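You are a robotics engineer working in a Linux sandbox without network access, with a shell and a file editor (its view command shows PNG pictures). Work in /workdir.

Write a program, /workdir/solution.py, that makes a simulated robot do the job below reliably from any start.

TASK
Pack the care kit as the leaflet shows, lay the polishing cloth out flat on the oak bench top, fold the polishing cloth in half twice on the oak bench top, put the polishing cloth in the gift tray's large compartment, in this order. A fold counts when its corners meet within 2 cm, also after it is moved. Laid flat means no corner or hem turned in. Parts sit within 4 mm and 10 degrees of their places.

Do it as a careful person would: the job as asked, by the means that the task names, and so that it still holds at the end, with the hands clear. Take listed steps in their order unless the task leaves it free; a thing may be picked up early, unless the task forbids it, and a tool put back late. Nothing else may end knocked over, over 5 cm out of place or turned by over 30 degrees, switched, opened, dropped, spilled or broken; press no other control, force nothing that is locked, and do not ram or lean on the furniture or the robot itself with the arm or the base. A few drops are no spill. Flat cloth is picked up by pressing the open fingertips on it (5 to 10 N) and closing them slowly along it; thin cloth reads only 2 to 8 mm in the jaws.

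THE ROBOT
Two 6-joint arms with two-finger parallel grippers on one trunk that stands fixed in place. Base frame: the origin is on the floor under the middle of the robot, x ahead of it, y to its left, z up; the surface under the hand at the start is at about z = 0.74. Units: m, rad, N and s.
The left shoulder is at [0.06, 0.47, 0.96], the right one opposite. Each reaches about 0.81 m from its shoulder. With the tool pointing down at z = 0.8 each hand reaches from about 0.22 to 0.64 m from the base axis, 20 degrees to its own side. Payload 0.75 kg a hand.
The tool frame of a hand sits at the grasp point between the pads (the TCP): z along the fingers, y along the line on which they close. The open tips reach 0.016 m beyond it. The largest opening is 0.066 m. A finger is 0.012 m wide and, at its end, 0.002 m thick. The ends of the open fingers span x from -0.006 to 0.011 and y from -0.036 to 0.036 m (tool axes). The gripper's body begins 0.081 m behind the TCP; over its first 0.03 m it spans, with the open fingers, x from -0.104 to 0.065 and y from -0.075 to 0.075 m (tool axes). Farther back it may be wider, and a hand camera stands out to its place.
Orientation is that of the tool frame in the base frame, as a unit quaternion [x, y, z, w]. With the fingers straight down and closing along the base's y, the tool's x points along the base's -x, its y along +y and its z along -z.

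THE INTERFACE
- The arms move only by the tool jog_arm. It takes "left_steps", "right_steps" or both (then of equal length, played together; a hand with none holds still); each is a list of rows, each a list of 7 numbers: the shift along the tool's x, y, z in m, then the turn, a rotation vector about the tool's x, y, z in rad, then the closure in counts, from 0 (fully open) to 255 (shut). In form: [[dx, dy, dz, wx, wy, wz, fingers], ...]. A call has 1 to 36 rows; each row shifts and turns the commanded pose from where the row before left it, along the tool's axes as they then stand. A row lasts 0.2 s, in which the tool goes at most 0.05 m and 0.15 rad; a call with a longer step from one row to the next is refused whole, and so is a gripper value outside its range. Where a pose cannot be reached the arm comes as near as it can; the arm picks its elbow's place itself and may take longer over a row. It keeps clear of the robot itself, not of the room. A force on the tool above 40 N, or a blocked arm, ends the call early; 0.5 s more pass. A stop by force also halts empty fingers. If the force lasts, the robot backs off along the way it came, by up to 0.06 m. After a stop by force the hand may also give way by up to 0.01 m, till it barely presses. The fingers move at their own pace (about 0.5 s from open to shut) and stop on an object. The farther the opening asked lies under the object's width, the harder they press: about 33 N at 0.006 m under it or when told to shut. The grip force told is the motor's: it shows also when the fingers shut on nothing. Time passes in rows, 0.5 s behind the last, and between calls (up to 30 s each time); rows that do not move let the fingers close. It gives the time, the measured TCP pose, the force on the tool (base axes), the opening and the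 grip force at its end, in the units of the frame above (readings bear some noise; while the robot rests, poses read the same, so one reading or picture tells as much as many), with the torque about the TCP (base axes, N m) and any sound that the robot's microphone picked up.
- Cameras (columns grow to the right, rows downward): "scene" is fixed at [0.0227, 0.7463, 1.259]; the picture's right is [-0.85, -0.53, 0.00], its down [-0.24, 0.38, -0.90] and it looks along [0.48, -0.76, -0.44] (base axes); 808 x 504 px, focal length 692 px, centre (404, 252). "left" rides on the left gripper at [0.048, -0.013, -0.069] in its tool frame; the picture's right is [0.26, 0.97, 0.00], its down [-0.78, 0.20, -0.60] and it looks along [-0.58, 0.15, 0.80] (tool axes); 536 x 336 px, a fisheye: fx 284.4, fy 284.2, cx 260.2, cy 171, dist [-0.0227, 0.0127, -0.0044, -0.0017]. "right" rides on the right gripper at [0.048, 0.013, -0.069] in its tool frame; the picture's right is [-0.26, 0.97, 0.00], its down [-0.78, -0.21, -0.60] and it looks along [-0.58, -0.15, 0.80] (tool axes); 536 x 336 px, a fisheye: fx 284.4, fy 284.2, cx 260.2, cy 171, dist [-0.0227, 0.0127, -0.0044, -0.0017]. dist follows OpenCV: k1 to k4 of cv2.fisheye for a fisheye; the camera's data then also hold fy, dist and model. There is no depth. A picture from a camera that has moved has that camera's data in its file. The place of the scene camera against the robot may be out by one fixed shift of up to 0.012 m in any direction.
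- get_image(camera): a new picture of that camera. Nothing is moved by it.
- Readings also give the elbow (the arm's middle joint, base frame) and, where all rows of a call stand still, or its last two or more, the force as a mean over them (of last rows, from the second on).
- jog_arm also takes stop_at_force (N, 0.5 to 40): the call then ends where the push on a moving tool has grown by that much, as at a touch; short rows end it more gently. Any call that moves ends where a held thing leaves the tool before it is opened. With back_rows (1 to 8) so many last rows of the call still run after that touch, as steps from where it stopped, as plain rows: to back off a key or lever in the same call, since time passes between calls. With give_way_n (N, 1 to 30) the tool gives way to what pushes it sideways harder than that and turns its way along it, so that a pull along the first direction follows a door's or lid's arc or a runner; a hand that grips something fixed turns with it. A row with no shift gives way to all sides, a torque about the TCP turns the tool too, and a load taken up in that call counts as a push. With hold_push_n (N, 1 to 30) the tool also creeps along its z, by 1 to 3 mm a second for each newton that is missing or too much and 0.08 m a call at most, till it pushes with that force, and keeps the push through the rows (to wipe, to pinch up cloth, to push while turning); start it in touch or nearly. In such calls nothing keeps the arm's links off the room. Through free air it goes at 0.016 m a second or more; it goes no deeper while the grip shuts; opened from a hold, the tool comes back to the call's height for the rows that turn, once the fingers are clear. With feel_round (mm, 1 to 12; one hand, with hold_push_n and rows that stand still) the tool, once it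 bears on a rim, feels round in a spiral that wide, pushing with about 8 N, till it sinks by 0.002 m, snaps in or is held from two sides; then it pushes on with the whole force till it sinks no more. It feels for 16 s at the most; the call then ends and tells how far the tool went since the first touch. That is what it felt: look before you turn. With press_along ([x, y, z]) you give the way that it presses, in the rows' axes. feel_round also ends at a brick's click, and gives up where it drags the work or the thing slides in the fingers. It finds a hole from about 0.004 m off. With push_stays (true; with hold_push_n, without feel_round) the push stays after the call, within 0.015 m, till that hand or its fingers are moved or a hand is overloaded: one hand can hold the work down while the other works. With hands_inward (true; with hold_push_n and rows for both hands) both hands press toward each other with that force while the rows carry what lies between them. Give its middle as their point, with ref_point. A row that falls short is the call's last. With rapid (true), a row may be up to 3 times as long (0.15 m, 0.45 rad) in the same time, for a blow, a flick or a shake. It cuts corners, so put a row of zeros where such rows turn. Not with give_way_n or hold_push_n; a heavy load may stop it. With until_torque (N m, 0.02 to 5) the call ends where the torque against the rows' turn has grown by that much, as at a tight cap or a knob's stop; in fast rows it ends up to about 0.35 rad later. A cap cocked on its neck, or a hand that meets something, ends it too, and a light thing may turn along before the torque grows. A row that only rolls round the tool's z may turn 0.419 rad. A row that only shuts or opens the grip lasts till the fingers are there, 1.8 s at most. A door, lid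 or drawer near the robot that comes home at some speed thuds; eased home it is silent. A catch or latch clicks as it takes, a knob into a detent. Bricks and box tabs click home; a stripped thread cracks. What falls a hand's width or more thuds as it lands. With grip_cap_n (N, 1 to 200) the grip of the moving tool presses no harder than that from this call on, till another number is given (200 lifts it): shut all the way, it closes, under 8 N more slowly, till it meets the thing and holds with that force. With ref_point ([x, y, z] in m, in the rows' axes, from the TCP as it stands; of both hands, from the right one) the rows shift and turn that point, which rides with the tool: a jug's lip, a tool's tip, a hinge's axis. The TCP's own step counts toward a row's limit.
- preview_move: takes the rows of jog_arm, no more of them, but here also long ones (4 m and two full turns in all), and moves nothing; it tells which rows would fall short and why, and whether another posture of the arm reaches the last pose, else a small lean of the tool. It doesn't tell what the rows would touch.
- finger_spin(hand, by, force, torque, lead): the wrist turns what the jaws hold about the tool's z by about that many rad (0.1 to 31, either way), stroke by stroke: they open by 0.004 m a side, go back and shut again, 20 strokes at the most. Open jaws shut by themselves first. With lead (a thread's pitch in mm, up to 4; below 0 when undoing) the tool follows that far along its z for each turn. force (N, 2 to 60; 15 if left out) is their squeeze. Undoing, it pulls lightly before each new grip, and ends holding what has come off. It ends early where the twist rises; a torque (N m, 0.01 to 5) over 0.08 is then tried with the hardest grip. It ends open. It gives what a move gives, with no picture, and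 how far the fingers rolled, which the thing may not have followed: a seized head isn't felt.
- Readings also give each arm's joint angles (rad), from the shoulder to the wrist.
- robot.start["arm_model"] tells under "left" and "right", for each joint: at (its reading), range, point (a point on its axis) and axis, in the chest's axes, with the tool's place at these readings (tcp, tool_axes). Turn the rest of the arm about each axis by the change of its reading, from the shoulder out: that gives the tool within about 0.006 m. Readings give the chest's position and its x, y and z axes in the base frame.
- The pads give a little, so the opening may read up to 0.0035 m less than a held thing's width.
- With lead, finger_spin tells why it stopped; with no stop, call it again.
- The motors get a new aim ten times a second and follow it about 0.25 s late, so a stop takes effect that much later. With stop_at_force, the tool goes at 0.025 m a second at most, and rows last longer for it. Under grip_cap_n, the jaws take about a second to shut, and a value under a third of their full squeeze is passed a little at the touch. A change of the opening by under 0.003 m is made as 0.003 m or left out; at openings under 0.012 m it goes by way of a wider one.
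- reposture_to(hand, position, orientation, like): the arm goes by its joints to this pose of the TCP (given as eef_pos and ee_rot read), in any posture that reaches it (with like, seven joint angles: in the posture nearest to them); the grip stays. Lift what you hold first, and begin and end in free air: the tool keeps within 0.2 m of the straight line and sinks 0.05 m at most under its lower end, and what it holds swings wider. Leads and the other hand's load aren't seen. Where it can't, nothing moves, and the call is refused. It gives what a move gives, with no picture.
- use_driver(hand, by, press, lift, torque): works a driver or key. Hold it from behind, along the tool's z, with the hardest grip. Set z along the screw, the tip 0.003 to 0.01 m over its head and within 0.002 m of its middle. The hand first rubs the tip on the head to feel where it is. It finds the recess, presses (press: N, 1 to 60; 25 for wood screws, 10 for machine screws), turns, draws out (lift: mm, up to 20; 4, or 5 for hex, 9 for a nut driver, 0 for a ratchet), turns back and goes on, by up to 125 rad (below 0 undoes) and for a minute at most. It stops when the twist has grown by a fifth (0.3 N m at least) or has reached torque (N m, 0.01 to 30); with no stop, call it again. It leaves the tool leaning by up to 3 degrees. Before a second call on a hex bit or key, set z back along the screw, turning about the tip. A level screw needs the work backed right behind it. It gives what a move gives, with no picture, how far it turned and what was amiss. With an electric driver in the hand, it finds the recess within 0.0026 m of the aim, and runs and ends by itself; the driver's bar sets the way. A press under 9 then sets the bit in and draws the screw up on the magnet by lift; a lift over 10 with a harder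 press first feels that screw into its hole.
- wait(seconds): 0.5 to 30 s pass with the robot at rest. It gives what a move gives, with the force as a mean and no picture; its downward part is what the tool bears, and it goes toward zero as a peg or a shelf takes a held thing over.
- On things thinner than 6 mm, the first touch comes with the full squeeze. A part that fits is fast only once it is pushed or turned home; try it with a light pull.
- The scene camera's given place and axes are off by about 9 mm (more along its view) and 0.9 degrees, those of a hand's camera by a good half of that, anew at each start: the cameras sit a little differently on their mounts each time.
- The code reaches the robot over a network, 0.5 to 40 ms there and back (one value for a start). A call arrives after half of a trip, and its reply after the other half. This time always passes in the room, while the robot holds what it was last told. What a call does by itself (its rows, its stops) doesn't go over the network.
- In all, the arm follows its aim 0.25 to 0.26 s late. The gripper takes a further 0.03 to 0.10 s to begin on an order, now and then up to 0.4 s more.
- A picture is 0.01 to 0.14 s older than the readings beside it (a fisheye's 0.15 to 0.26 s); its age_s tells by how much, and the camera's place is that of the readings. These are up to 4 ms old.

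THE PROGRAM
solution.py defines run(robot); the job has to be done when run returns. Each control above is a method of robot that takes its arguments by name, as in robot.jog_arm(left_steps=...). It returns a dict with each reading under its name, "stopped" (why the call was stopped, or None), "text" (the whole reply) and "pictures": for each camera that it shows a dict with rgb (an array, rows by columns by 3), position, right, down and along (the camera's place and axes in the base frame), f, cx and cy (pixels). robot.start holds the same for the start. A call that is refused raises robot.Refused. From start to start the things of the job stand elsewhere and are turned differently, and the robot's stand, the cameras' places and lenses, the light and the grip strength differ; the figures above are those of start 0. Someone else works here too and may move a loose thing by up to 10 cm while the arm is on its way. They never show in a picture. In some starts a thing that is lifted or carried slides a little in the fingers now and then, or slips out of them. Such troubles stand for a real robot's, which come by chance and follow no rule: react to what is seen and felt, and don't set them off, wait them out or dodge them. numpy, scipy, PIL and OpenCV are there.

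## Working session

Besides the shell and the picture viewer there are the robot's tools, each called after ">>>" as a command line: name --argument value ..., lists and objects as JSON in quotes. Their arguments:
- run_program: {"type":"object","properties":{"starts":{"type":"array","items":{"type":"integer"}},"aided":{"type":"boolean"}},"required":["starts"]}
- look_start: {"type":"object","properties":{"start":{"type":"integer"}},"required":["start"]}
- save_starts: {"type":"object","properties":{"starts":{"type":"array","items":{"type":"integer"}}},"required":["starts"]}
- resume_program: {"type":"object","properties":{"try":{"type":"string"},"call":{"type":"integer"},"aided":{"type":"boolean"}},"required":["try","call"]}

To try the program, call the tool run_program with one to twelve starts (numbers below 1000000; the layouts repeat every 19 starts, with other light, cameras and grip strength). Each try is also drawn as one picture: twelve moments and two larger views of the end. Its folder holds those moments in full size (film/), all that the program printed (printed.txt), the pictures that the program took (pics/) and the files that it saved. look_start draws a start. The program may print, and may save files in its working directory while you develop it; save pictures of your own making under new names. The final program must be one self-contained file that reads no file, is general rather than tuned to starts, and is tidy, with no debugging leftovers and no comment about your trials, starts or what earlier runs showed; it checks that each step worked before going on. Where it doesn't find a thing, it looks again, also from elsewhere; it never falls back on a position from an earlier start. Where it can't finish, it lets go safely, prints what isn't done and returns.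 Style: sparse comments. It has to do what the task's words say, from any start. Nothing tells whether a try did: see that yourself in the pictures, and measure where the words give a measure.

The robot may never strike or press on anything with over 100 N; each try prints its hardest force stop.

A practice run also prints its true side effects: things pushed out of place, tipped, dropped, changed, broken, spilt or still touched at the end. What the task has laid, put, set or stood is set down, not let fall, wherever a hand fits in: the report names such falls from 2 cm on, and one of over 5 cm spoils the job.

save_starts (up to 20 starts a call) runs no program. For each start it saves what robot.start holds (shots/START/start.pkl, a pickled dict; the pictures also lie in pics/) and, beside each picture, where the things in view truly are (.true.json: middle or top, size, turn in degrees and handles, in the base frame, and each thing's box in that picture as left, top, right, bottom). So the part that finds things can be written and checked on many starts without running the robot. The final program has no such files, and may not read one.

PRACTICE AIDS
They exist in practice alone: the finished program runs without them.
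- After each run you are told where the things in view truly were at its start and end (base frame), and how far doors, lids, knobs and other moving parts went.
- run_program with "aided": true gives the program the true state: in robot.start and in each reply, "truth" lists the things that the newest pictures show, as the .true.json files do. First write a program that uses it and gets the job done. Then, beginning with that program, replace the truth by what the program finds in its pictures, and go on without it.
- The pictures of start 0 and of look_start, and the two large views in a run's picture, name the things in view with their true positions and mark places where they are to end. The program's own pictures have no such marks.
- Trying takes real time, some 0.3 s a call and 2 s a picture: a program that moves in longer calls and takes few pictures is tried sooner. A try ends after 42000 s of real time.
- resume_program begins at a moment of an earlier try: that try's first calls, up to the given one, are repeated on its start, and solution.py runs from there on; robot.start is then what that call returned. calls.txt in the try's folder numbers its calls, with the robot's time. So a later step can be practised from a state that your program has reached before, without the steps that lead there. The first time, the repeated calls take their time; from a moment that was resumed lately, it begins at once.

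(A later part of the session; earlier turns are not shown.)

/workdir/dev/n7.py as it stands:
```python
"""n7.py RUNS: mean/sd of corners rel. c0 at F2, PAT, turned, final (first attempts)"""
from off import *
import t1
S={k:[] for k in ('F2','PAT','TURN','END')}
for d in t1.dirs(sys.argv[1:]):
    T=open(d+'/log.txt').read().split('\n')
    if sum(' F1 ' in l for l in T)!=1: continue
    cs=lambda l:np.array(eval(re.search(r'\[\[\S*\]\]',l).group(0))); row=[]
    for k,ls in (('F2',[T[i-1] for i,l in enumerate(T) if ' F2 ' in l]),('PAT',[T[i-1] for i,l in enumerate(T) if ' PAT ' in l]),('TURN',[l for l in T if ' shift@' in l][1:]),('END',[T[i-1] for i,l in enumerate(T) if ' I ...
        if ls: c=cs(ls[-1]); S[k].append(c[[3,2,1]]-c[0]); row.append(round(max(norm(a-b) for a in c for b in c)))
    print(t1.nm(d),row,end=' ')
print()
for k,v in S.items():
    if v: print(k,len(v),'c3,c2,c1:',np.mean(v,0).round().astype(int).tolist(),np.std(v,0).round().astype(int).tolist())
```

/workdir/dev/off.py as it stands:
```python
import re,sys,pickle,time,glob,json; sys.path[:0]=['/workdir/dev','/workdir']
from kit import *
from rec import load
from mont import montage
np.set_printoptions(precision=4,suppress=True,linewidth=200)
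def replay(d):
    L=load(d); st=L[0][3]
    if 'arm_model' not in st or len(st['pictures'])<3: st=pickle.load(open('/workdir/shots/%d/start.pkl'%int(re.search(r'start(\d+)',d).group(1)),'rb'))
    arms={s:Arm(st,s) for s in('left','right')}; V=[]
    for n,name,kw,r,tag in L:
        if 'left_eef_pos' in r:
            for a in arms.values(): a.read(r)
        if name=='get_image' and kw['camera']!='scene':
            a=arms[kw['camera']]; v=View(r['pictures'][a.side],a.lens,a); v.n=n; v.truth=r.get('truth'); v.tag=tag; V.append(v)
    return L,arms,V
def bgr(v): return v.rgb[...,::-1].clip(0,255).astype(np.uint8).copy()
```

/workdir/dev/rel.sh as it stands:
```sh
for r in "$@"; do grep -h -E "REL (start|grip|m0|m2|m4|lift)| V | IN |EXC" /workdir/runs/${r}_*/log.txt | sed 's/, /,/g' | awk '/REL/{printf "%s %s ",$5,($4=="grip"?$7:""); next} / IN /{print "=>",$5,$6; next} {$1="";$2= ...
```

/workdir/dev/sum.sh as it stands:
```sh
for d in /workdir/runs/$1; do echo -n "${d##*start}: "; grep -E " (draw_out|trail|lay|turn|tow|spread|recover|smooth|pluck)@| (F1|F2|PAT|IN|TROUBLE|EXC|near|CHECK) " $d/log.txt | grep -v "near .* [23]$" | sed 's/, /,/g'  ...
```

```bash
cd /workdir/dev; sh sum.sh '187_*'; python3 n7.py 187; python3 n15.py 187; python3 n17.py 187
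```

```text
211: draw_out29 u31 w98 lay98 smooth99 w99 FLAT.99(179,t352) {206  F1 [[-3,-4,-1],[-7,2,-5]]} u51 {250  F2 [[3,6,2],[-6,0,4],[-5,0,12]] 11 14} {255  PAT [[3,6,2],[-6,0,3],[-5,-1,11]] 11 14} u26 {284  IN [[6,-2,2],[-1,8,3],[-1,7,11]] 12 15} {294  IN [[7,-1,2],[-1,8,3],[-2,5,10]] 12 13} 
212: draw_out33 u33 w99 lay99 smooth99 w00 FLAT.00(181,t353) {206  F1 [[0,-2,-4],[-8,0,-11]]} u51 {250  F2 [[-4,1,2],[1,6,2],[-4,2,13]] 7 14} {255  PAT [[1,6,1],[-4,1,2],[-4,1,13]] 7 14} u26 {284  IN [[-2,-2,1],[6,-2,1],[-1,-6,11]] 8 13} {294  IN [[-3,-3,1],[7,-2,1],[-2,-7,10]] 10 14} 
213: draw_out35 u36 w98 lay98 w98 w99 !pluck recover99 w00 w98 w84 lay84 w99 w00 w00 w99 !spread {287  EXC SystemError('time') [('run',96),('fold',2523),('fin',91),('finish'} 
214: draw_out34 u35 w95 lay95 smooth93 trail46 u48 w83 lay83 w85 w98 smooth98 smooth00 w99 !spread {284  EXC SystemError('time') [('run',96),('fold',2523),('fin',91),('finish'} 
216: draw_out32 u33 w00 lay00 w00 FLAT.00(164,t319) {189  F1 [[1,-3,-7],[-6,5,-2]]} u51 {233  F2 [[0,7,2],[-6,2,5],[-7,0,7]] 10 11} {238  PAT [[-1,7,2],[-6,1,5],[-7,-1,6]] 10 11} u26 {267  IN [[7,1,2],[-2,5,4],[-2,5,6]] 10 11} {277  IN [[7,2,2],[-2,5,4],[-3,5,6]] 10 11} 
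217: draw_out33 u38 w00 lay00 w00 FLAT.00(161,t310) {188  F1 [[-1,-2,-7],[-9,3,-2]]} u52 {232  F2 [[2,5,4],[-7,0,7],[-5,2,9]] 10 11} {237  PAT [[3,5,3],[-7,0,6],[-5,2,8]] 11 12} u27 {266  IN [[6,-2,3],[-3,6,6],[-3,13,7]] 17 18} {276  IN [[6,-2,3],[-3,6,5],[-4,13,7]] 18 18} 
218: draw_out35 u35 w99 lay99 w00 FLAT.00(166,t329) {191  F1 [[0,-1,-11],[-3,3,-3]]} u52 {235  F2 [[0,4,2],[0,1,4],[-4,-1,8]] 6 9} {240  PAT [[0,4,2],[0,2,4],[-4,0,8]] 6 9} u27 {269  IN [[5,-1,2],[1,4,5],[1,5,7]] 7 9} {279  IN [[5,0,2],[2,5,5],[1,5,7]] 6 9} 
219: draw_out36 u37 w99 lay99 w00 FLAT.00(165,t317) {192  F1 [[-1,-4,-5],[-8,1,-8]]} u51 {236  F2 [[-9,-2,1],[3,7,2],[-7,-4,7]] 15 16} {241  PAT [[-9,-3,1],[3,7,2],[-7,-4,6]] 16 16} u27 {270  IN [[-3,9,2],[8,-2,2],[-3,9,7]] 16 16} {280  IN [[-3,8,2],[9,-2,2],[-3,8,6]] 16 16} 
220: draw_out38 u38 w00 lay00 w00 FLAT.00(166,t316) {193  F1 [[1,-1,-10],[-7,2,-5]]} u51 {237  F2 [[1,5,2],[-1,6,12],[0,3,20]] 6 20} {242  PAT [[1,5,1],[-1,4,4],[1,1,10]] 5 10} u27 {271  IN [[5,0,5],[5,-5,6],[3,5,6]] 10 10} {281  IN [[5,0,3],[3,5,5],[5,-5,6]] 10 10} 
221: draw_out36 u37 w00 lay00 smooth00 w00 FLAT.00(183,t340) {210  F1 [[10,-15,-5],[-7,5,-5]]} u51 {254  F2 [[-9,20,4],[-3,5,8],[-3,5,12]] 22 22} {259  PAT [[-9,19,4],[-3,4,7],[-3,4,10]] 21 21} u26 {288  IN [[16,8,3],[-2,-7,5],[-8,3,7]] 25 25} {298  IN [[16,8,3],[-2,-7,5],[-8,3,7]] 25 25} 
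222: draw_out33 u34 w99 lay99 w00 FLAT.00(159,t303) {186  F1 [[-1,-3,-10],[-5,5,-3]]} u52 {230  F2 [[22,13,0],[20,13,3],[1,6,5]] 26 26} {235  PAT [[24,12,0],[21,12,2],[1,6,2]] 27 27} u28 {264  IN [[10,-20,0],[6,1,2],[9,-15,4]] 22 22} {274  IN [[10,-21,0],[6,0,2],[8,-17,3]] 23 23} 
223: draw_out34 u34 w98 lay98 smooth98 w99 FLAT.99(174,t342) {199  F1 [[-1,0,-4],[-3,4,-1]]} u51 {243  F2 [[1,5,1],[-3,0,3],[-7,-1,5]] 10 11} {248  PAT [[1,5,1],[-3,1,2],[-7,-1,5]] 10 11} u26 {277  IN [[6,-3,3],[3,-1,4],[3,3,7]] 7 8} {287  IN [[6,-3,3],[3,-1,4],[3,3,7]] 7 8} 
187_211 [14, 14, 15, 13] 187_212 [14, 14, 14, 14] 187_216 [11, 11, 13, 11] 187_217 [11, 12, 12, 18] 187_218 [9, 9, 9, 9] 187_219 [16, 16, 16, 16] 187_220 [20, 10, 9, 10] 187_221 [22, 21, 22, 25] 187_222 [26, 27, 21, 23] 187_223 [11, 11, 13, 8] 
F2 10 c3,c2,c1: [[0, 7, 3], [-2, 3, 5], [-2, 2, 10]] [[3, 4, 1], [8, 4, 3], [8, 4, 5]]
PAT 10 c3,c2,c1: [[0, 7, 2], [-2, 2, 3], [-2, 1, 8]] [[3, 4, 1], [9, 4, 2], [8, 4, 3]]
TURN 10 c3,c2,c1: [[7, 1, 2], [1, 3, 4], [0, 3, 8]] [[4, 4, 1], [4, 7, 2], [4, 7, 3]]
END 10 c3,c2,c1: [[7, 0, 2], [0, 0, 3], [0, 1, 7]] [[3, 3, 1], [4, 9, 2], [4, 8, 2]]
len out, bottom len, len in | tips rel c0: top, 1.0, .35, release | c1,c2 overshoot
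136 130 134 187_217 c0 420 [-109,176] [-99,78] [-42,40] [-19,17] L [-108,182] [1,15] | PAT -5 -7 END -13 -6
139 134 137 187_219 c0 427 [-120,176] [-107,78] [-47,40] [-22,16] L [-117,181] [-3,17] | PAT -7 -9 END -8 -8
136 133 134 187_211 c0 422 [-118,177] [-105,77] [-47,39] [-24,15] L [-117,180] [-14,20] | PAT -5 -6 END -5 -8
133 128 135 187_216 c0 422 [-114,174] [-96,77] [-41,41] [-19,16] L [-113,181] [2,20] | PAT -7 -6 END -5 -5
135 137 137 187_218 c0 419 [-120,176] [-107,79] [-49,40] [-24,16] L [-119,180] [-9,20] | PAT -4 0 END -5 -5
135 127 131 187_221 c0 422 [-112,176] [-97,78] [-36,40] [-14,16] L [-110,181] [0,18] | PAT -3 -3 END -3 7
136 130 135 187_223 c0 407 [-120,176] [-98,78] [-41,40] [-17,14] L [-119,178] [-1,20] | PAT -7 -3 END -3 1
133 127 133 187_220 c0 414 [-110,175] [-99,76] [-44,40] [-21,14] L [-109,177] [1,18] | PAT 1 -1 END 5 -5
134 135 135 187_212 c0 423 [-119,175] [-110,79] [-47,42] [-24,15] L [-118,180] [-14,19] | PAT -4 -4 END 7 3
136 113 126 187_222 c0 421 [-115,174] [-95,79] [-39,41] [-14,17] L [-112,179] [10,21] | PAT 21 24 END 17 21
```

```bash
cd /workdir/dev; cat ev.py | head -30; grep -n "" ../runs/187_start222/log.txt | sed -n '/ F1 /,$p' | cut -c1-220 | head -30
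```

```text
"""ev.py cols scale RUN starts(a,b) 'pattern:offs[:which]' ... : pictures relative to the last picture before a log line"""
from off import *
import re
ims=[];lab=[]
for k in sys.argv[4].split(','):
    d='/workdir/runs/%s_start%s'%(sys.argv[3],k); P=[(n,r['pictures']) for n,name,kw,r,tag in load(d) if name=='get_image']
    for spec in sys.argv[5:]:
        pat,offs,*w=spec.split(':'); N=[int(l.split()[0]) for l in open(d+'/log.txt') if re.search(pat,l)]
        if not N: continue
        i=max(i for i,(n,_) in enumerate(P) if n<=N[int(w[0]) if w else -1])
        for o in map(int,offs.split(',')):
            n,ps=P[min(i+o,len(P)-1)]
            for c,p in ps.items():
                im=p['rgb'][...,::-1]; im=cv2.resize(im[60:250,430:733],(536,336)) if c=='scene' else im
                ims.append((255*(im/255)**.75).astype(np.uint8)); lab.append('%s:%d'%(k,n))
montage(ims,'/workdir/tmp/m.png',int(sys.argv[1]),float(sys.argv[2]),lab)
33: 186  370   F1 [[-1, -3, -10], [-5, 5, -3]]
34: 186  370   size [146, 284] 0.48 
35: 191  379     turn@186   w25.5/66.0 [[608,-237,1],[331,-232,1],[336,-238,4],[608,-234,11]] 0.52
36: 197  387     see@191  share 0.48 c[470, -174] short 77  w25.5/66.0 [[608,-237,1],[331,-232,1],[336,-238,4],[608,-234,11]] 0.52
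37: 197  387    shift@186  share 0.48 c[470, -174] short 77  w25.5/66.0 [[608,-237,1],[331,-232,1],[336,-238,4],[608,-234,11]] 0.52
38: 201  397        near left tray 2
39: 203  401     take_fold@198 left  w2.4/66.0 [[608,-237,1],[333,-238,1],[338,-244,4],[608,-234,11]] 0.50
40: 210  418     take_corners@205   w2.4/2.4 [[602,-236,1],[330,-239,10],[336,-244,15],[602,-233,11]] 0.48
41: 210  418    take_end@197   w2.4/2.4 [[602,-236,1],[330,-239,10],[336,-244,15],[602,-233,11]] 0.48
42: 220  433    release [431, -103, 22] [407, -191, 18] [[421,-227,1],[420,-217,32],[419,-219,26],[422,-222,3]] 0.24
43: 223  444   second_fold@186   w18.3/18.3 [[422,-227,1],[442,-214,4],[444,-214,1],[423,-221,6]] 0.26
44: 230  457   see@223  share 0.24 c[388, -141] short 109  w18.3/66.0 [[422,-227,1],[442,-214,4],[444,-214,1],[423,-221,6]] 0.26
45: 230  457   F2 [[22, 13, 0], [20, 13, 3], [1, 6, 5]] 26 26
46: 230  457   size [141, 144] 0.24 
47: 234  467   pat@230   w18.3/6.0 [[421,-228,1],[442,-216,3],[445,-216,1],[422,-222,3]] 0.26
48: 235  467   PAT [[24, 12, 0], [21, 12, 2], [1, 6, 2]] 27 27
49: 244  485     turn@239   w18.3/65.7 [[311,-310,1],[322,-327,4],[322,-328,2],[317,-309,3]] 0.28
50: 250  493     see@244  share 0.26 c[388, -259] short 102  w18.3/65.7 [[311,-310,1],[322,-327,4],[322,-328,2],[317,-309,3]] 0.28
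51: 250  493    shift@239  share 0.26 c[388, -259] short 102  w18.3/65.7 [[311,-310,1],[322,-327,4],[322,-328,2],[317,-309,3]] 0.28
52: 255  502    take_fold@250 right  w18.3/3.0 [[311,-311,1],[324,-325,5],[323,-329,2],[317,-311,4]] 0.27
53: 258  510   stow@235   w18.3/30.6 [[317,16,6],[326,1,10],[327,-4,6],[323,17,8]] 0.29
54: 264  521   see@258  share 0.28 c[394, 66] short 100  w18.3/66.0 [[317,16,6],[326,1,10],[327,-4,6],[323,17,8]] 0.29
55: 264  521   IN [[10, -20, 0], [6, 1, 2], [9, -15, 4]] 22 22
56: 264  521   size [154, 158] 0.28 gap 11
57: 268  531   pat@264   w18.3/6.3 [[317,17,6],[325,0,9],[327,-4,6],[323,17,8]] 0.29
58: 274  540   see@268  share 0.27 c[393, 66] short 100  w18.3/65.7 [[317,17,6],[325,0,9],[327,-4,6],[323,17,8]] 0.29
59: 274  540   IN [[10, -21, 0], [6, 0, 2], [8, -17, 3]] 23 23
60: 274  540   size [152, 152] 0.27 gap 9
61: 274  540  finish@40   w18.3/65.7 [[317,17,6],[325,0,9],[327,-4,6],[323,17,8]] 0.29
62: 274  540  END
```

```bash
cd /workdir/dev; for s in 211 212 216 217 218 219 220 221 222 223; do echo -n "$s "; grep -E " release | second_fold@" ../runs/187_start$s/log.txt | sed 's/.*release//; s/.*w18[^ ]*//' | tr '\n' ' '; echo; done; python3 ev.py 5 0.6 187 222,218 ' release :-4,-3,-2,-1,0' ' F2 :-4,-3,-2,-1,0'
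```

```text
211  [289, -76, 14] [526, -73, 10] [[547,-192,1],[268,-191,1],[274,-192,6],[550,-189,2]] 0.50  [408, -107, 21] [398, -196, 16] [[421,-229,1],[412,-224,28],[414,-224,17],[424,-222,2]] 0.26  243  488   second_fold@206   w17.8/17.8 [[421,-229,1],[416,-229,13],[415,-229,5],[424,-223,3]] 0.27 
212  [290, -76, 14] [525, -72, 11] [[552,-191,1],[273,-193,1],[280,-193,11],[552,-189,5]] 0.48  [409, -113, 20] [399, -201, 16] [[422,-234,1],[414,-230,31],[420,-227,16],[423,-228,3]] 0.25  [[422,-234,1],[418,-232,14],[418,-233,3],[423,-228,3]] 0.26 
216  [294, -72, 13] [527, -71, 9] [[550,-191,1],[271,-192,1],[276,-196,4],[549,-189,8]] 0.48  [424, -93, 21] [403, -180, 17] [[421,-219,1],[415,-212,27],[412,-214,19],[420,-211,9]] 0.25  [[421,-219,1],[414,-219,8],[415,-217,6],[421,-212,3]] 0.26 
217  [298, -75, 11] [532, -70, 10] [[557,-183,1],[277,-194,1],[284,-197,3],[556,-183,8]] 0.49  [421, -96, 16] [401, -186, 18] [[419,-220,1],[412,-211,33],[415,-212,19],[421,-214,8]] 0.26  [[419,-220,1],[414,-218,10],[412,-220,8],[421,-215,5]] 0.26 
218  [285, -72, 13] [522, -68, 11] [[552,-188,1],[275,-192,1],[279,-195,4],[551,-186,12]] 0.49  [410, -96, 21] [395, -185, 17] [[419,-222,1],[414,-217,28],[417,-217,17],[418,-217,10]] 0.25  [[419,-222,2],[415,-223,10],[419,-221,6],[419,-218,4]] 0.26 
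219  [294, -76, 13] [530, -74, 9] [[551,-191,1],[272,-192,1],[279,-191,8],[551,-188,6]] 0.48  [424, -121, 18] [405, -207, 17] [[427,-240,1],[419,-239,28],[417,-238,18],[429,-233,4]] 0.26  [[426,-240,1],[419,-244,8],[417,-242,2],[429,-233,3]] 0.27 
220  [287, -74, 13] [525, -69, 9] [[551,-188,1],[271,-194,1],[278,-196,6],[549,-188,11]] 0.48  [415, -102, 20] [393, -190, 16] [[413,-227,1],[409,-223,28],[412,-220,14],[413,-223,3]] 0.25  230  464   second_fold@193   w17.7/17.9 [[413,-226,2],[413,-223,22],[412,-220,14],[414,-221,4]] 0.26 
221  [298, -70, 13] [533, -70, 12] [[551,-192,1],[274,-192,1],[281,-196,7],[541,-177,6]] 0.50  [422, -96, 19] [408, -187, 17] [[423,-224,1],[415,-218,26],[417,-218,17],[413,-205,6]] 0.26  [[421,-225,1],[418,-220,13],[418,-220,9],[412,-205,5]] 0.26 
222  [295, -72, 15] [528, -73, 10] [[548,-193,1],[270,-190,1],[275,-194,4],[548,-191,12]] 0.48  [431, -103, 22] [407, -191, 18] [[421,-227,1],[420,-217,32],[419,-219,26],[422,-222,3]] 0.24  [[422,-227,1],[442,-214,4],[444,-214,1],[423,-221,6]] 0.26 
223  [285, -70, 14] [521, -67, 11] [[546,-182,1],[268,-185,1],[270,-188,2],[548,-182,6]] 0.49  [406, -113, 22] [390, -204, 16] [[408,-239,2],[400,-232,31],[404,-232,26],[409,-233,6]] 0.25  236  480   second_fold@199   w17.8/18.1 [[408,-239,2],[401,-240,7],[405,-239,5],[409,-234,3]] 0.26 
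```

View /workdir/tmp/m.png

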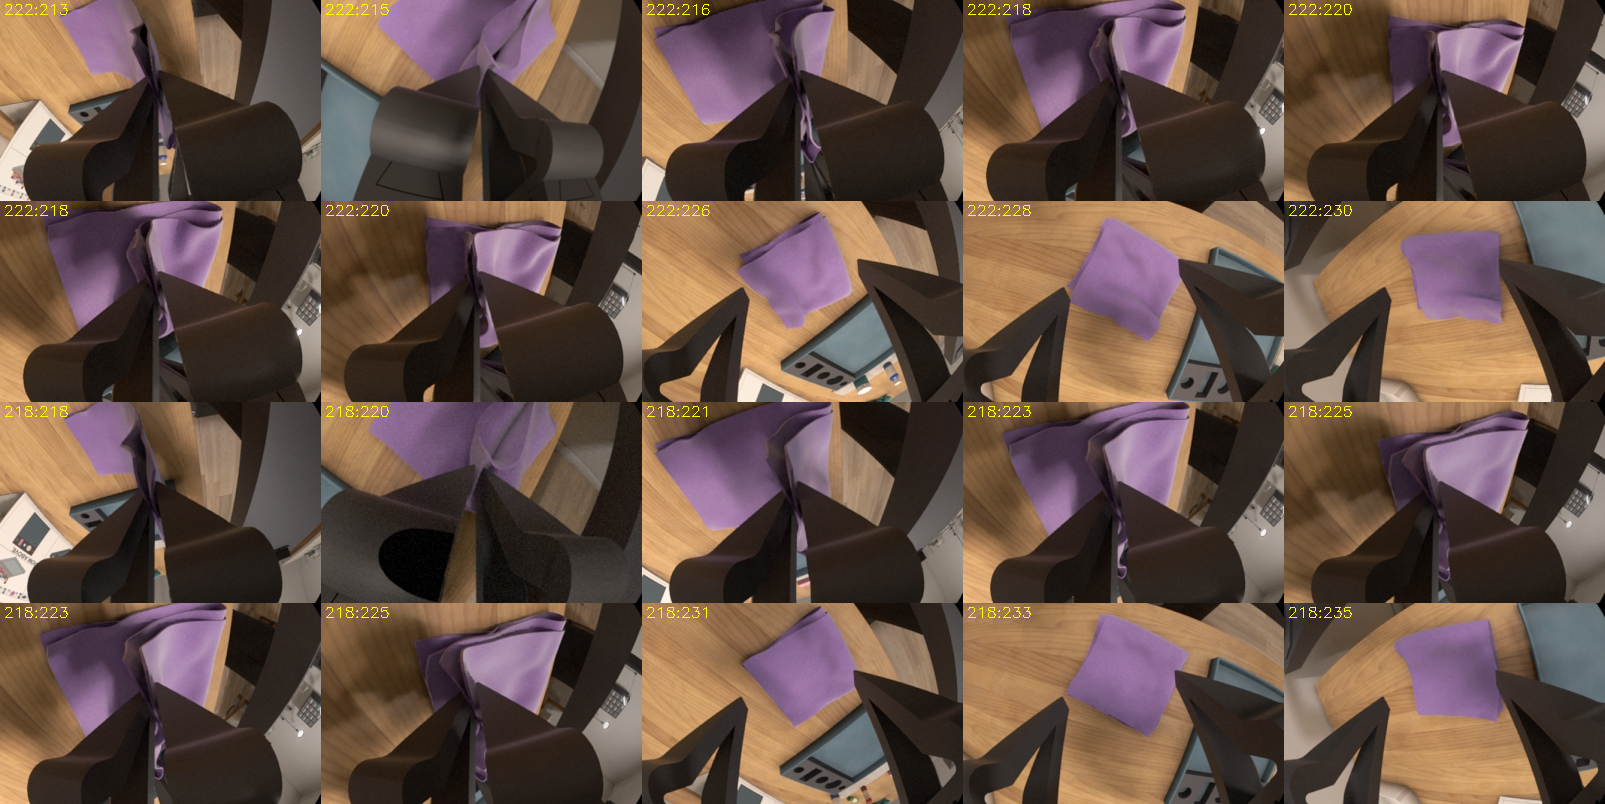

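```bash
cd /workdir/dev; cat ../src/k_outline.py
```

```text
def cloth_tip(view, place, way):
    """The cloth's outermost point near a place in a close picture, or that place if the picture shows none."""
    plan = Plan(place[:2] - 0.035, place[:2] + 0.035, 0.001)
    colours, seen = plan.lay(view, BENCH_Z + 0.002)
    points = plan.xy[morph(seen & is_cloth(colours), cv2.MORPH_OPEN, 1)]
    tip = at(points[np.argmax(points @ way[:2])], 0) if len(points) else place
    return tip if norm(tip - place) < 0.02 and view.sees(at(tip + 0.004 * way, BENCH_Z)) else place


class Corner:
    """A point of the cloth's outline that may be one of its own corners."""

    def __init__(self, outline, index):
        def along(a, b):
            return outline.points[(index + np.arange(a, b, np.sign(b))) % len(outline.points)]

        def blur(a, b):
            return sample(outline.blur, outline.PLAN.cells(along(a, b))).mean()
        self.index, self.place, self.spoke = index, outline.points[index], outline.points[index] - outline.centre
        self.legs = [unit(along(12 * s, 22 * s).mean(0) - along(2 * s, 9 * s).mean(0)) for s in (1, -1)]
        self.angle, self.blur = angle(*self.legs), blur(-5, 5) + 0.23 * max(blur(3, 25), blur(-3, -25))

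    def chance(self, tail):
        """Own corners tend to be square, to lie flat, to stand far out and to trail behind."""
        odds = math.exp(1.25 * unit(self.spoke) @ tail + 16 * norm(self.spoke) - 2.5 * abs(self.angle - 1.5) - 300 * self.blur - 0.3)
        return odds / (1 + odds)


class Outline:
    """The cloth as seen from above. Where the views disagree on its edge (`blur`), it is off the bench."""
    SIDE = 0.28
    PLAN = Plan((0.1, -0.8), (1.0, 0.8), 0.002)

    def __init__(self, views, z=BENCH_Z + 0.002):
        self.z = z
        cloth, ground, seen = np.any([self.classify(view) for view in views], 0)
        self.blur = cv2.distanceTransform(morph(cloth, cv2.MORPH_CLOSE, 2).astype(np.uint8), cv2.DIST_L2, 3) * self.PLAN.cell
        self.trace(cloth & ~ground)
        self.hidden = self.PLAN.xy[morph(self.mask, cv2.MORPH_DILATE, 2) & ~seen]

    def classify(self, view):
        colours, seen = self.PLAN.lay(view, self.z)
        seen &= np.linalg.norm(self.PLAN.xy - view.c[:2], axis=-1) < 1.6 * (view.c[2] - self.z)
        return seen & is_cloth(colours), seen & (is_wood(colours) | is_tray(colours)), seen

    def trace(self, mask):
        mask = largest(morph(morph(mask, cv2.MORPH_CLOSE, 2), cv2.MORPH_OPEN, 1))
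        self.mask = ndimage.binary_fill_holes(mask)
        self.share, self.corners = self.mask.sum() * (self.PLAN.cell / self.SIDE) ** 2, []
        if self.share < 0.04:
            return
        self.centre = at(self.PLAN.xy[self.mask].mean(0), 0)
        ring = cv2.findContours(self.mask.astype(np.uint8), cv2.RETR_EXTERNAL, cv2.CHAIN_APPROX_NONE)[0][0][:, 0]
        ring = ndimage.gaussian_filter1d(self.PLAN.places(ring), 0.8, axis=0, mode="wrap")
        run = np.r_[0, np.cumsum(np.linalg.norm(np.diff(ring, axis=0), axis=1))]
        marks = np.arange(0, run[-1], self.PLAN.cell)
        self.points = np.column_stack([np.interp(marks, run, ring[:, 0]), np.interp(marks, run, ring[:, 1]), 0 * marks])
        before, after = unit(self.points - np.roll(self.points, 12, 0)), unit(np.roll(self.points, -12, 0) - self.points)
        bend = np.arctan2(np.cross(before, after)[:, 2], (before * after).sum(1))
        bend *= np.sign(bend.sum())
        peaks = (bend > 0.65) & (bend == ndimage.maximum_filter1d(bend, 25, mode="wrap"))
        self.corners = [Corner(self, i) for i in np.flatnonzero(peaks)]

    def refresh(self, view):
        """Takes a close picture's word for what it shows; tells whether the cloth is still where it was."""
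        cloth, ground, _ = self.classify(view)
        changed = (cloth & ~self.mask) | (ground & self.mask)
        self.trace(cloth | (self.mask & ~ground))
        return self.share >= 0.04 and not morph(changed, cv2.MORPH_OPEN, 9).any()

    def extreme(self, direction):
        return self.points[np.argmax(self.points @ direction)]

    def inside(self, margin):
        """Places on the cloth that keep a margin from its edge, or as much of one as there is."""
        depth = cv2.distanceTransform(self.mask.astype(np.uint8), cv2.DIST_L2, 5) * self.PLAN.cell
        places = self.PLAN.xy[depth >= min(margin, 0.7 * depth.max())]
        return np.column_stack([places, np.zeros(len(places))])

    def covers(self, place):
        return sample(self.mask.astype(np.float32), self.PLAN.cells(place)) > 0.5

    def overlap(self, thing):
        return self.mask[self.PLAN.fill(thing.footprint())].mean()

    def hem(self, place, outward):
        """Where the cloth ends on the line through a place."""
        line = at(place, 0) + np.arange(-0.08, 0.08, 0.001)[:, None] * outward
        inside = self.covers(line)
        if not inside.any():
            raise Trouble("the cloth's hem is not where it was")
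        return line[inside][-1]

    def corner(self, a, b):
        """Where the edges that face two directions meet."""
        tip = self.extreme(a + b)
        return self.hem(tip - 0.025 * b, a) @ a * a + self.hem(tip - 0.025 * a, b) @ b * b

    def blunt(self, a, b):
        """Whether the corner between two edges lacks its tip."""
        return (self.corner(a, b) - self.extreme(a + b)) @ unit(a + b) > 0.0065

    def beside(self, corner, offset):
        """The place at an offset from a corner, which is followed if it has slid since it was seen."""
        def unlike(other):
            return norm(other.place - corner.place) + 0.04 * sum(map(angle, other.legs, corner.legs))
        limit = 0.06 if self.covers(corner.place + 0.01 * unit(sum(corner.legs))) else 0.13
        corner.place = min((c for c in self.corners if unlike(c) < limit), key=unlike, default=corner).place
        return corner.place + offset

    def is_hem(self, a, b):
        """Whether one whole hem runs straight between two corners."""
        across, (i, j) = np.cross(UP, unit(b.place - a.place)), sorted((a.index, b.index))
        off = np.abs((self.points - a.place) @ across)
        bulge = min(off[i:j].max(), np.r_[off[j:], off[:i]].max())
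        return bulge < 0.025 and 0.19 < norm(b.place - a.place) < 0.295 and min(a.angle, b.angle) > 0.75

    def straight_edge(self, corners):
        """A place well along the longest straight edge that leaves one of the corners, and the way inward there."""
        def run(index, sense):
            line = self.points[(index + sense * np.arange(3, 76)) % len(self.points)]
            count = max(n for n in range(1, len(line)) if np.abs(np.cross(line[:n] - line[0], unit(line[n] - line[0]))).max() < 0.004)
            return line[:count + 1]
        line = max((run(k, sense) for k in [c.index for c in corners] or [0] for sense in (1, -1)), key=len)
        inward = np.cross(UP, unit(line[-1] - line[0]))
        return line[-len(line) // 8], inward * np.sign(inward @ (self.centre - line[-1]))

    def yaw(self):
        return wrap(4 * math.radians(cv2.minAreaRect((self.points[:, :2] * 1000).astype(np.float32))[2])) / 4

    def square(self):
        """The corners that the cloth would have if it lay quite flat."""
        middle, _, degrees = cv2.minAreaRect((self.points[:, :2] * 1000).astype(np.float32))
        return np.array([at(corner, 0) for corner in rectangle(np.array(middle) / 1000, math.radians(degrees), self.SIDE / 2)])

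    def misses(self, places):
        outside = cv2.distanceTransform((~self.mask).astype(np.uint8), cv2.DIST_L2, 5) * self.PLAN.cell
        return sample(outside, self.PLAN.cells(places))

    def shortfall(self):
        """How far the cloth falls short of a full square at worst, and toward which side."""
        rim = np.linspace(self.square(), np.roll(self.square(), 1, 0), 12, endpoint=False).reshape(-1, 3)
        misses = self.misses(rim)
        return misses.max(), unit(rim[np.argmax(misses)] - self.centre)

    def curled(self):
        """Those corners of the full square at which the cloth falls short or stands up."""
        def blur(corner):
            return sample(self.blur, self.PLAN.cells(self.points[np.argsort(np.linalg.norm(self.points - corner, axis=1))[:20]])).max()
        return [corner for corner in self.square() if self.misses(corner) > 0.0145 or blur(corner) > 0.005]

    def flat(self):
        square = sum(c.angle < 1.95 for c in self.corners) == len(self.corners) == 4
        return square and self.share > 0.915 and self.shortfall()[0] < 0.02

    def folded(self, times, slack=0.0):
        """Whether the cloth has the size and the square shape that one or two even folds give it."""
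        sides = np.sort(cv2.minAreaRect((self.points[:, :2] * 1000).astype(np.float32))[1]) / 1000
        usual, filled = (0.145, 0.283) if times == 1 else (0.143, 0.152), self.share * self.SIDE ** 2 / sides.prod()
        return np.abs(sides - usual).max() < 0.016 + slack and filled > 0.86 - 10 * slack

    def even(self, slack=0.0):
        """Whether the once folded cloth has all its edges at full length, which a turned-in corner would shorten."""
        ways = [heading(self.yaw() + k * math.pi / 2) for k in range(6)]
        corners = [self.corner(a, b) for a, b in zip(ways, ways[1:])]
        edges = sorted(abs((q - p) @ way) for p, q, way in zip(corners, corners[1:], ways))
        return edges[0] > 0.1285 - slack and edges[2] > 0.2665 - slack

    def slide(self, views, outward, depth, farthest):
        """Finds how the cloth's end toward `outward` has slid inward; gives the map from old places to new."""
        end = self.points @ outward > self.extreme(outward) @ outward - depth
        normal = np.cross(UP, unit(np.roll(self.points, -3, 0) - np.roll(self.points, 3, 0)))[end][::2]
        points = self.points[end][::2]
        normal *= np.sign(((points - self.centre) * normal).sum())
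        cloth, ground, _ = np.any([self.classify(view) for view in views], 0)
        field, middle = cv2.GaussianBlur(np.where(ground, -1, cloth).astype(np.float32), (0, 0), 2), points.mean(0)

        def fit(turn, shifts):
            inner, outer = (sample(field, self.PLAN.cells((points + s * normal - middle) @ rz(turn).T + middle + shifts[:, None]))
                            for s in (-0.003, 0.005))
            scores = (np.minimum(inner, -outer).clip(0) + inner.clip(None, 0)).sum(1)
            return scores.max(), turn, shifts[np.argmax(scores)]
        turn, shift = 0.0, -farthest / 2 * outward
        for along, aside, sway, step in ((farthest / 2, 0.06, 0.4, 0.004), (0.005, 0.005, 0.035, 0.001)):
            shifts = np.array([shift + a * outward + b * np.cross(UP, outward)
                               for a in np.arange(-along, along, step) for b in np.arange(-aside, aside, step)])
            score, turn, shift = max(fit(turn + t, shifts) for t in np.arange(-sway, sway, 7 * step))
        if score < 6:
            raise Trouble("the cloth's far hem is out of sight")
        return lambda p: rz(turn) @ (p - middle) + middle + shift
```

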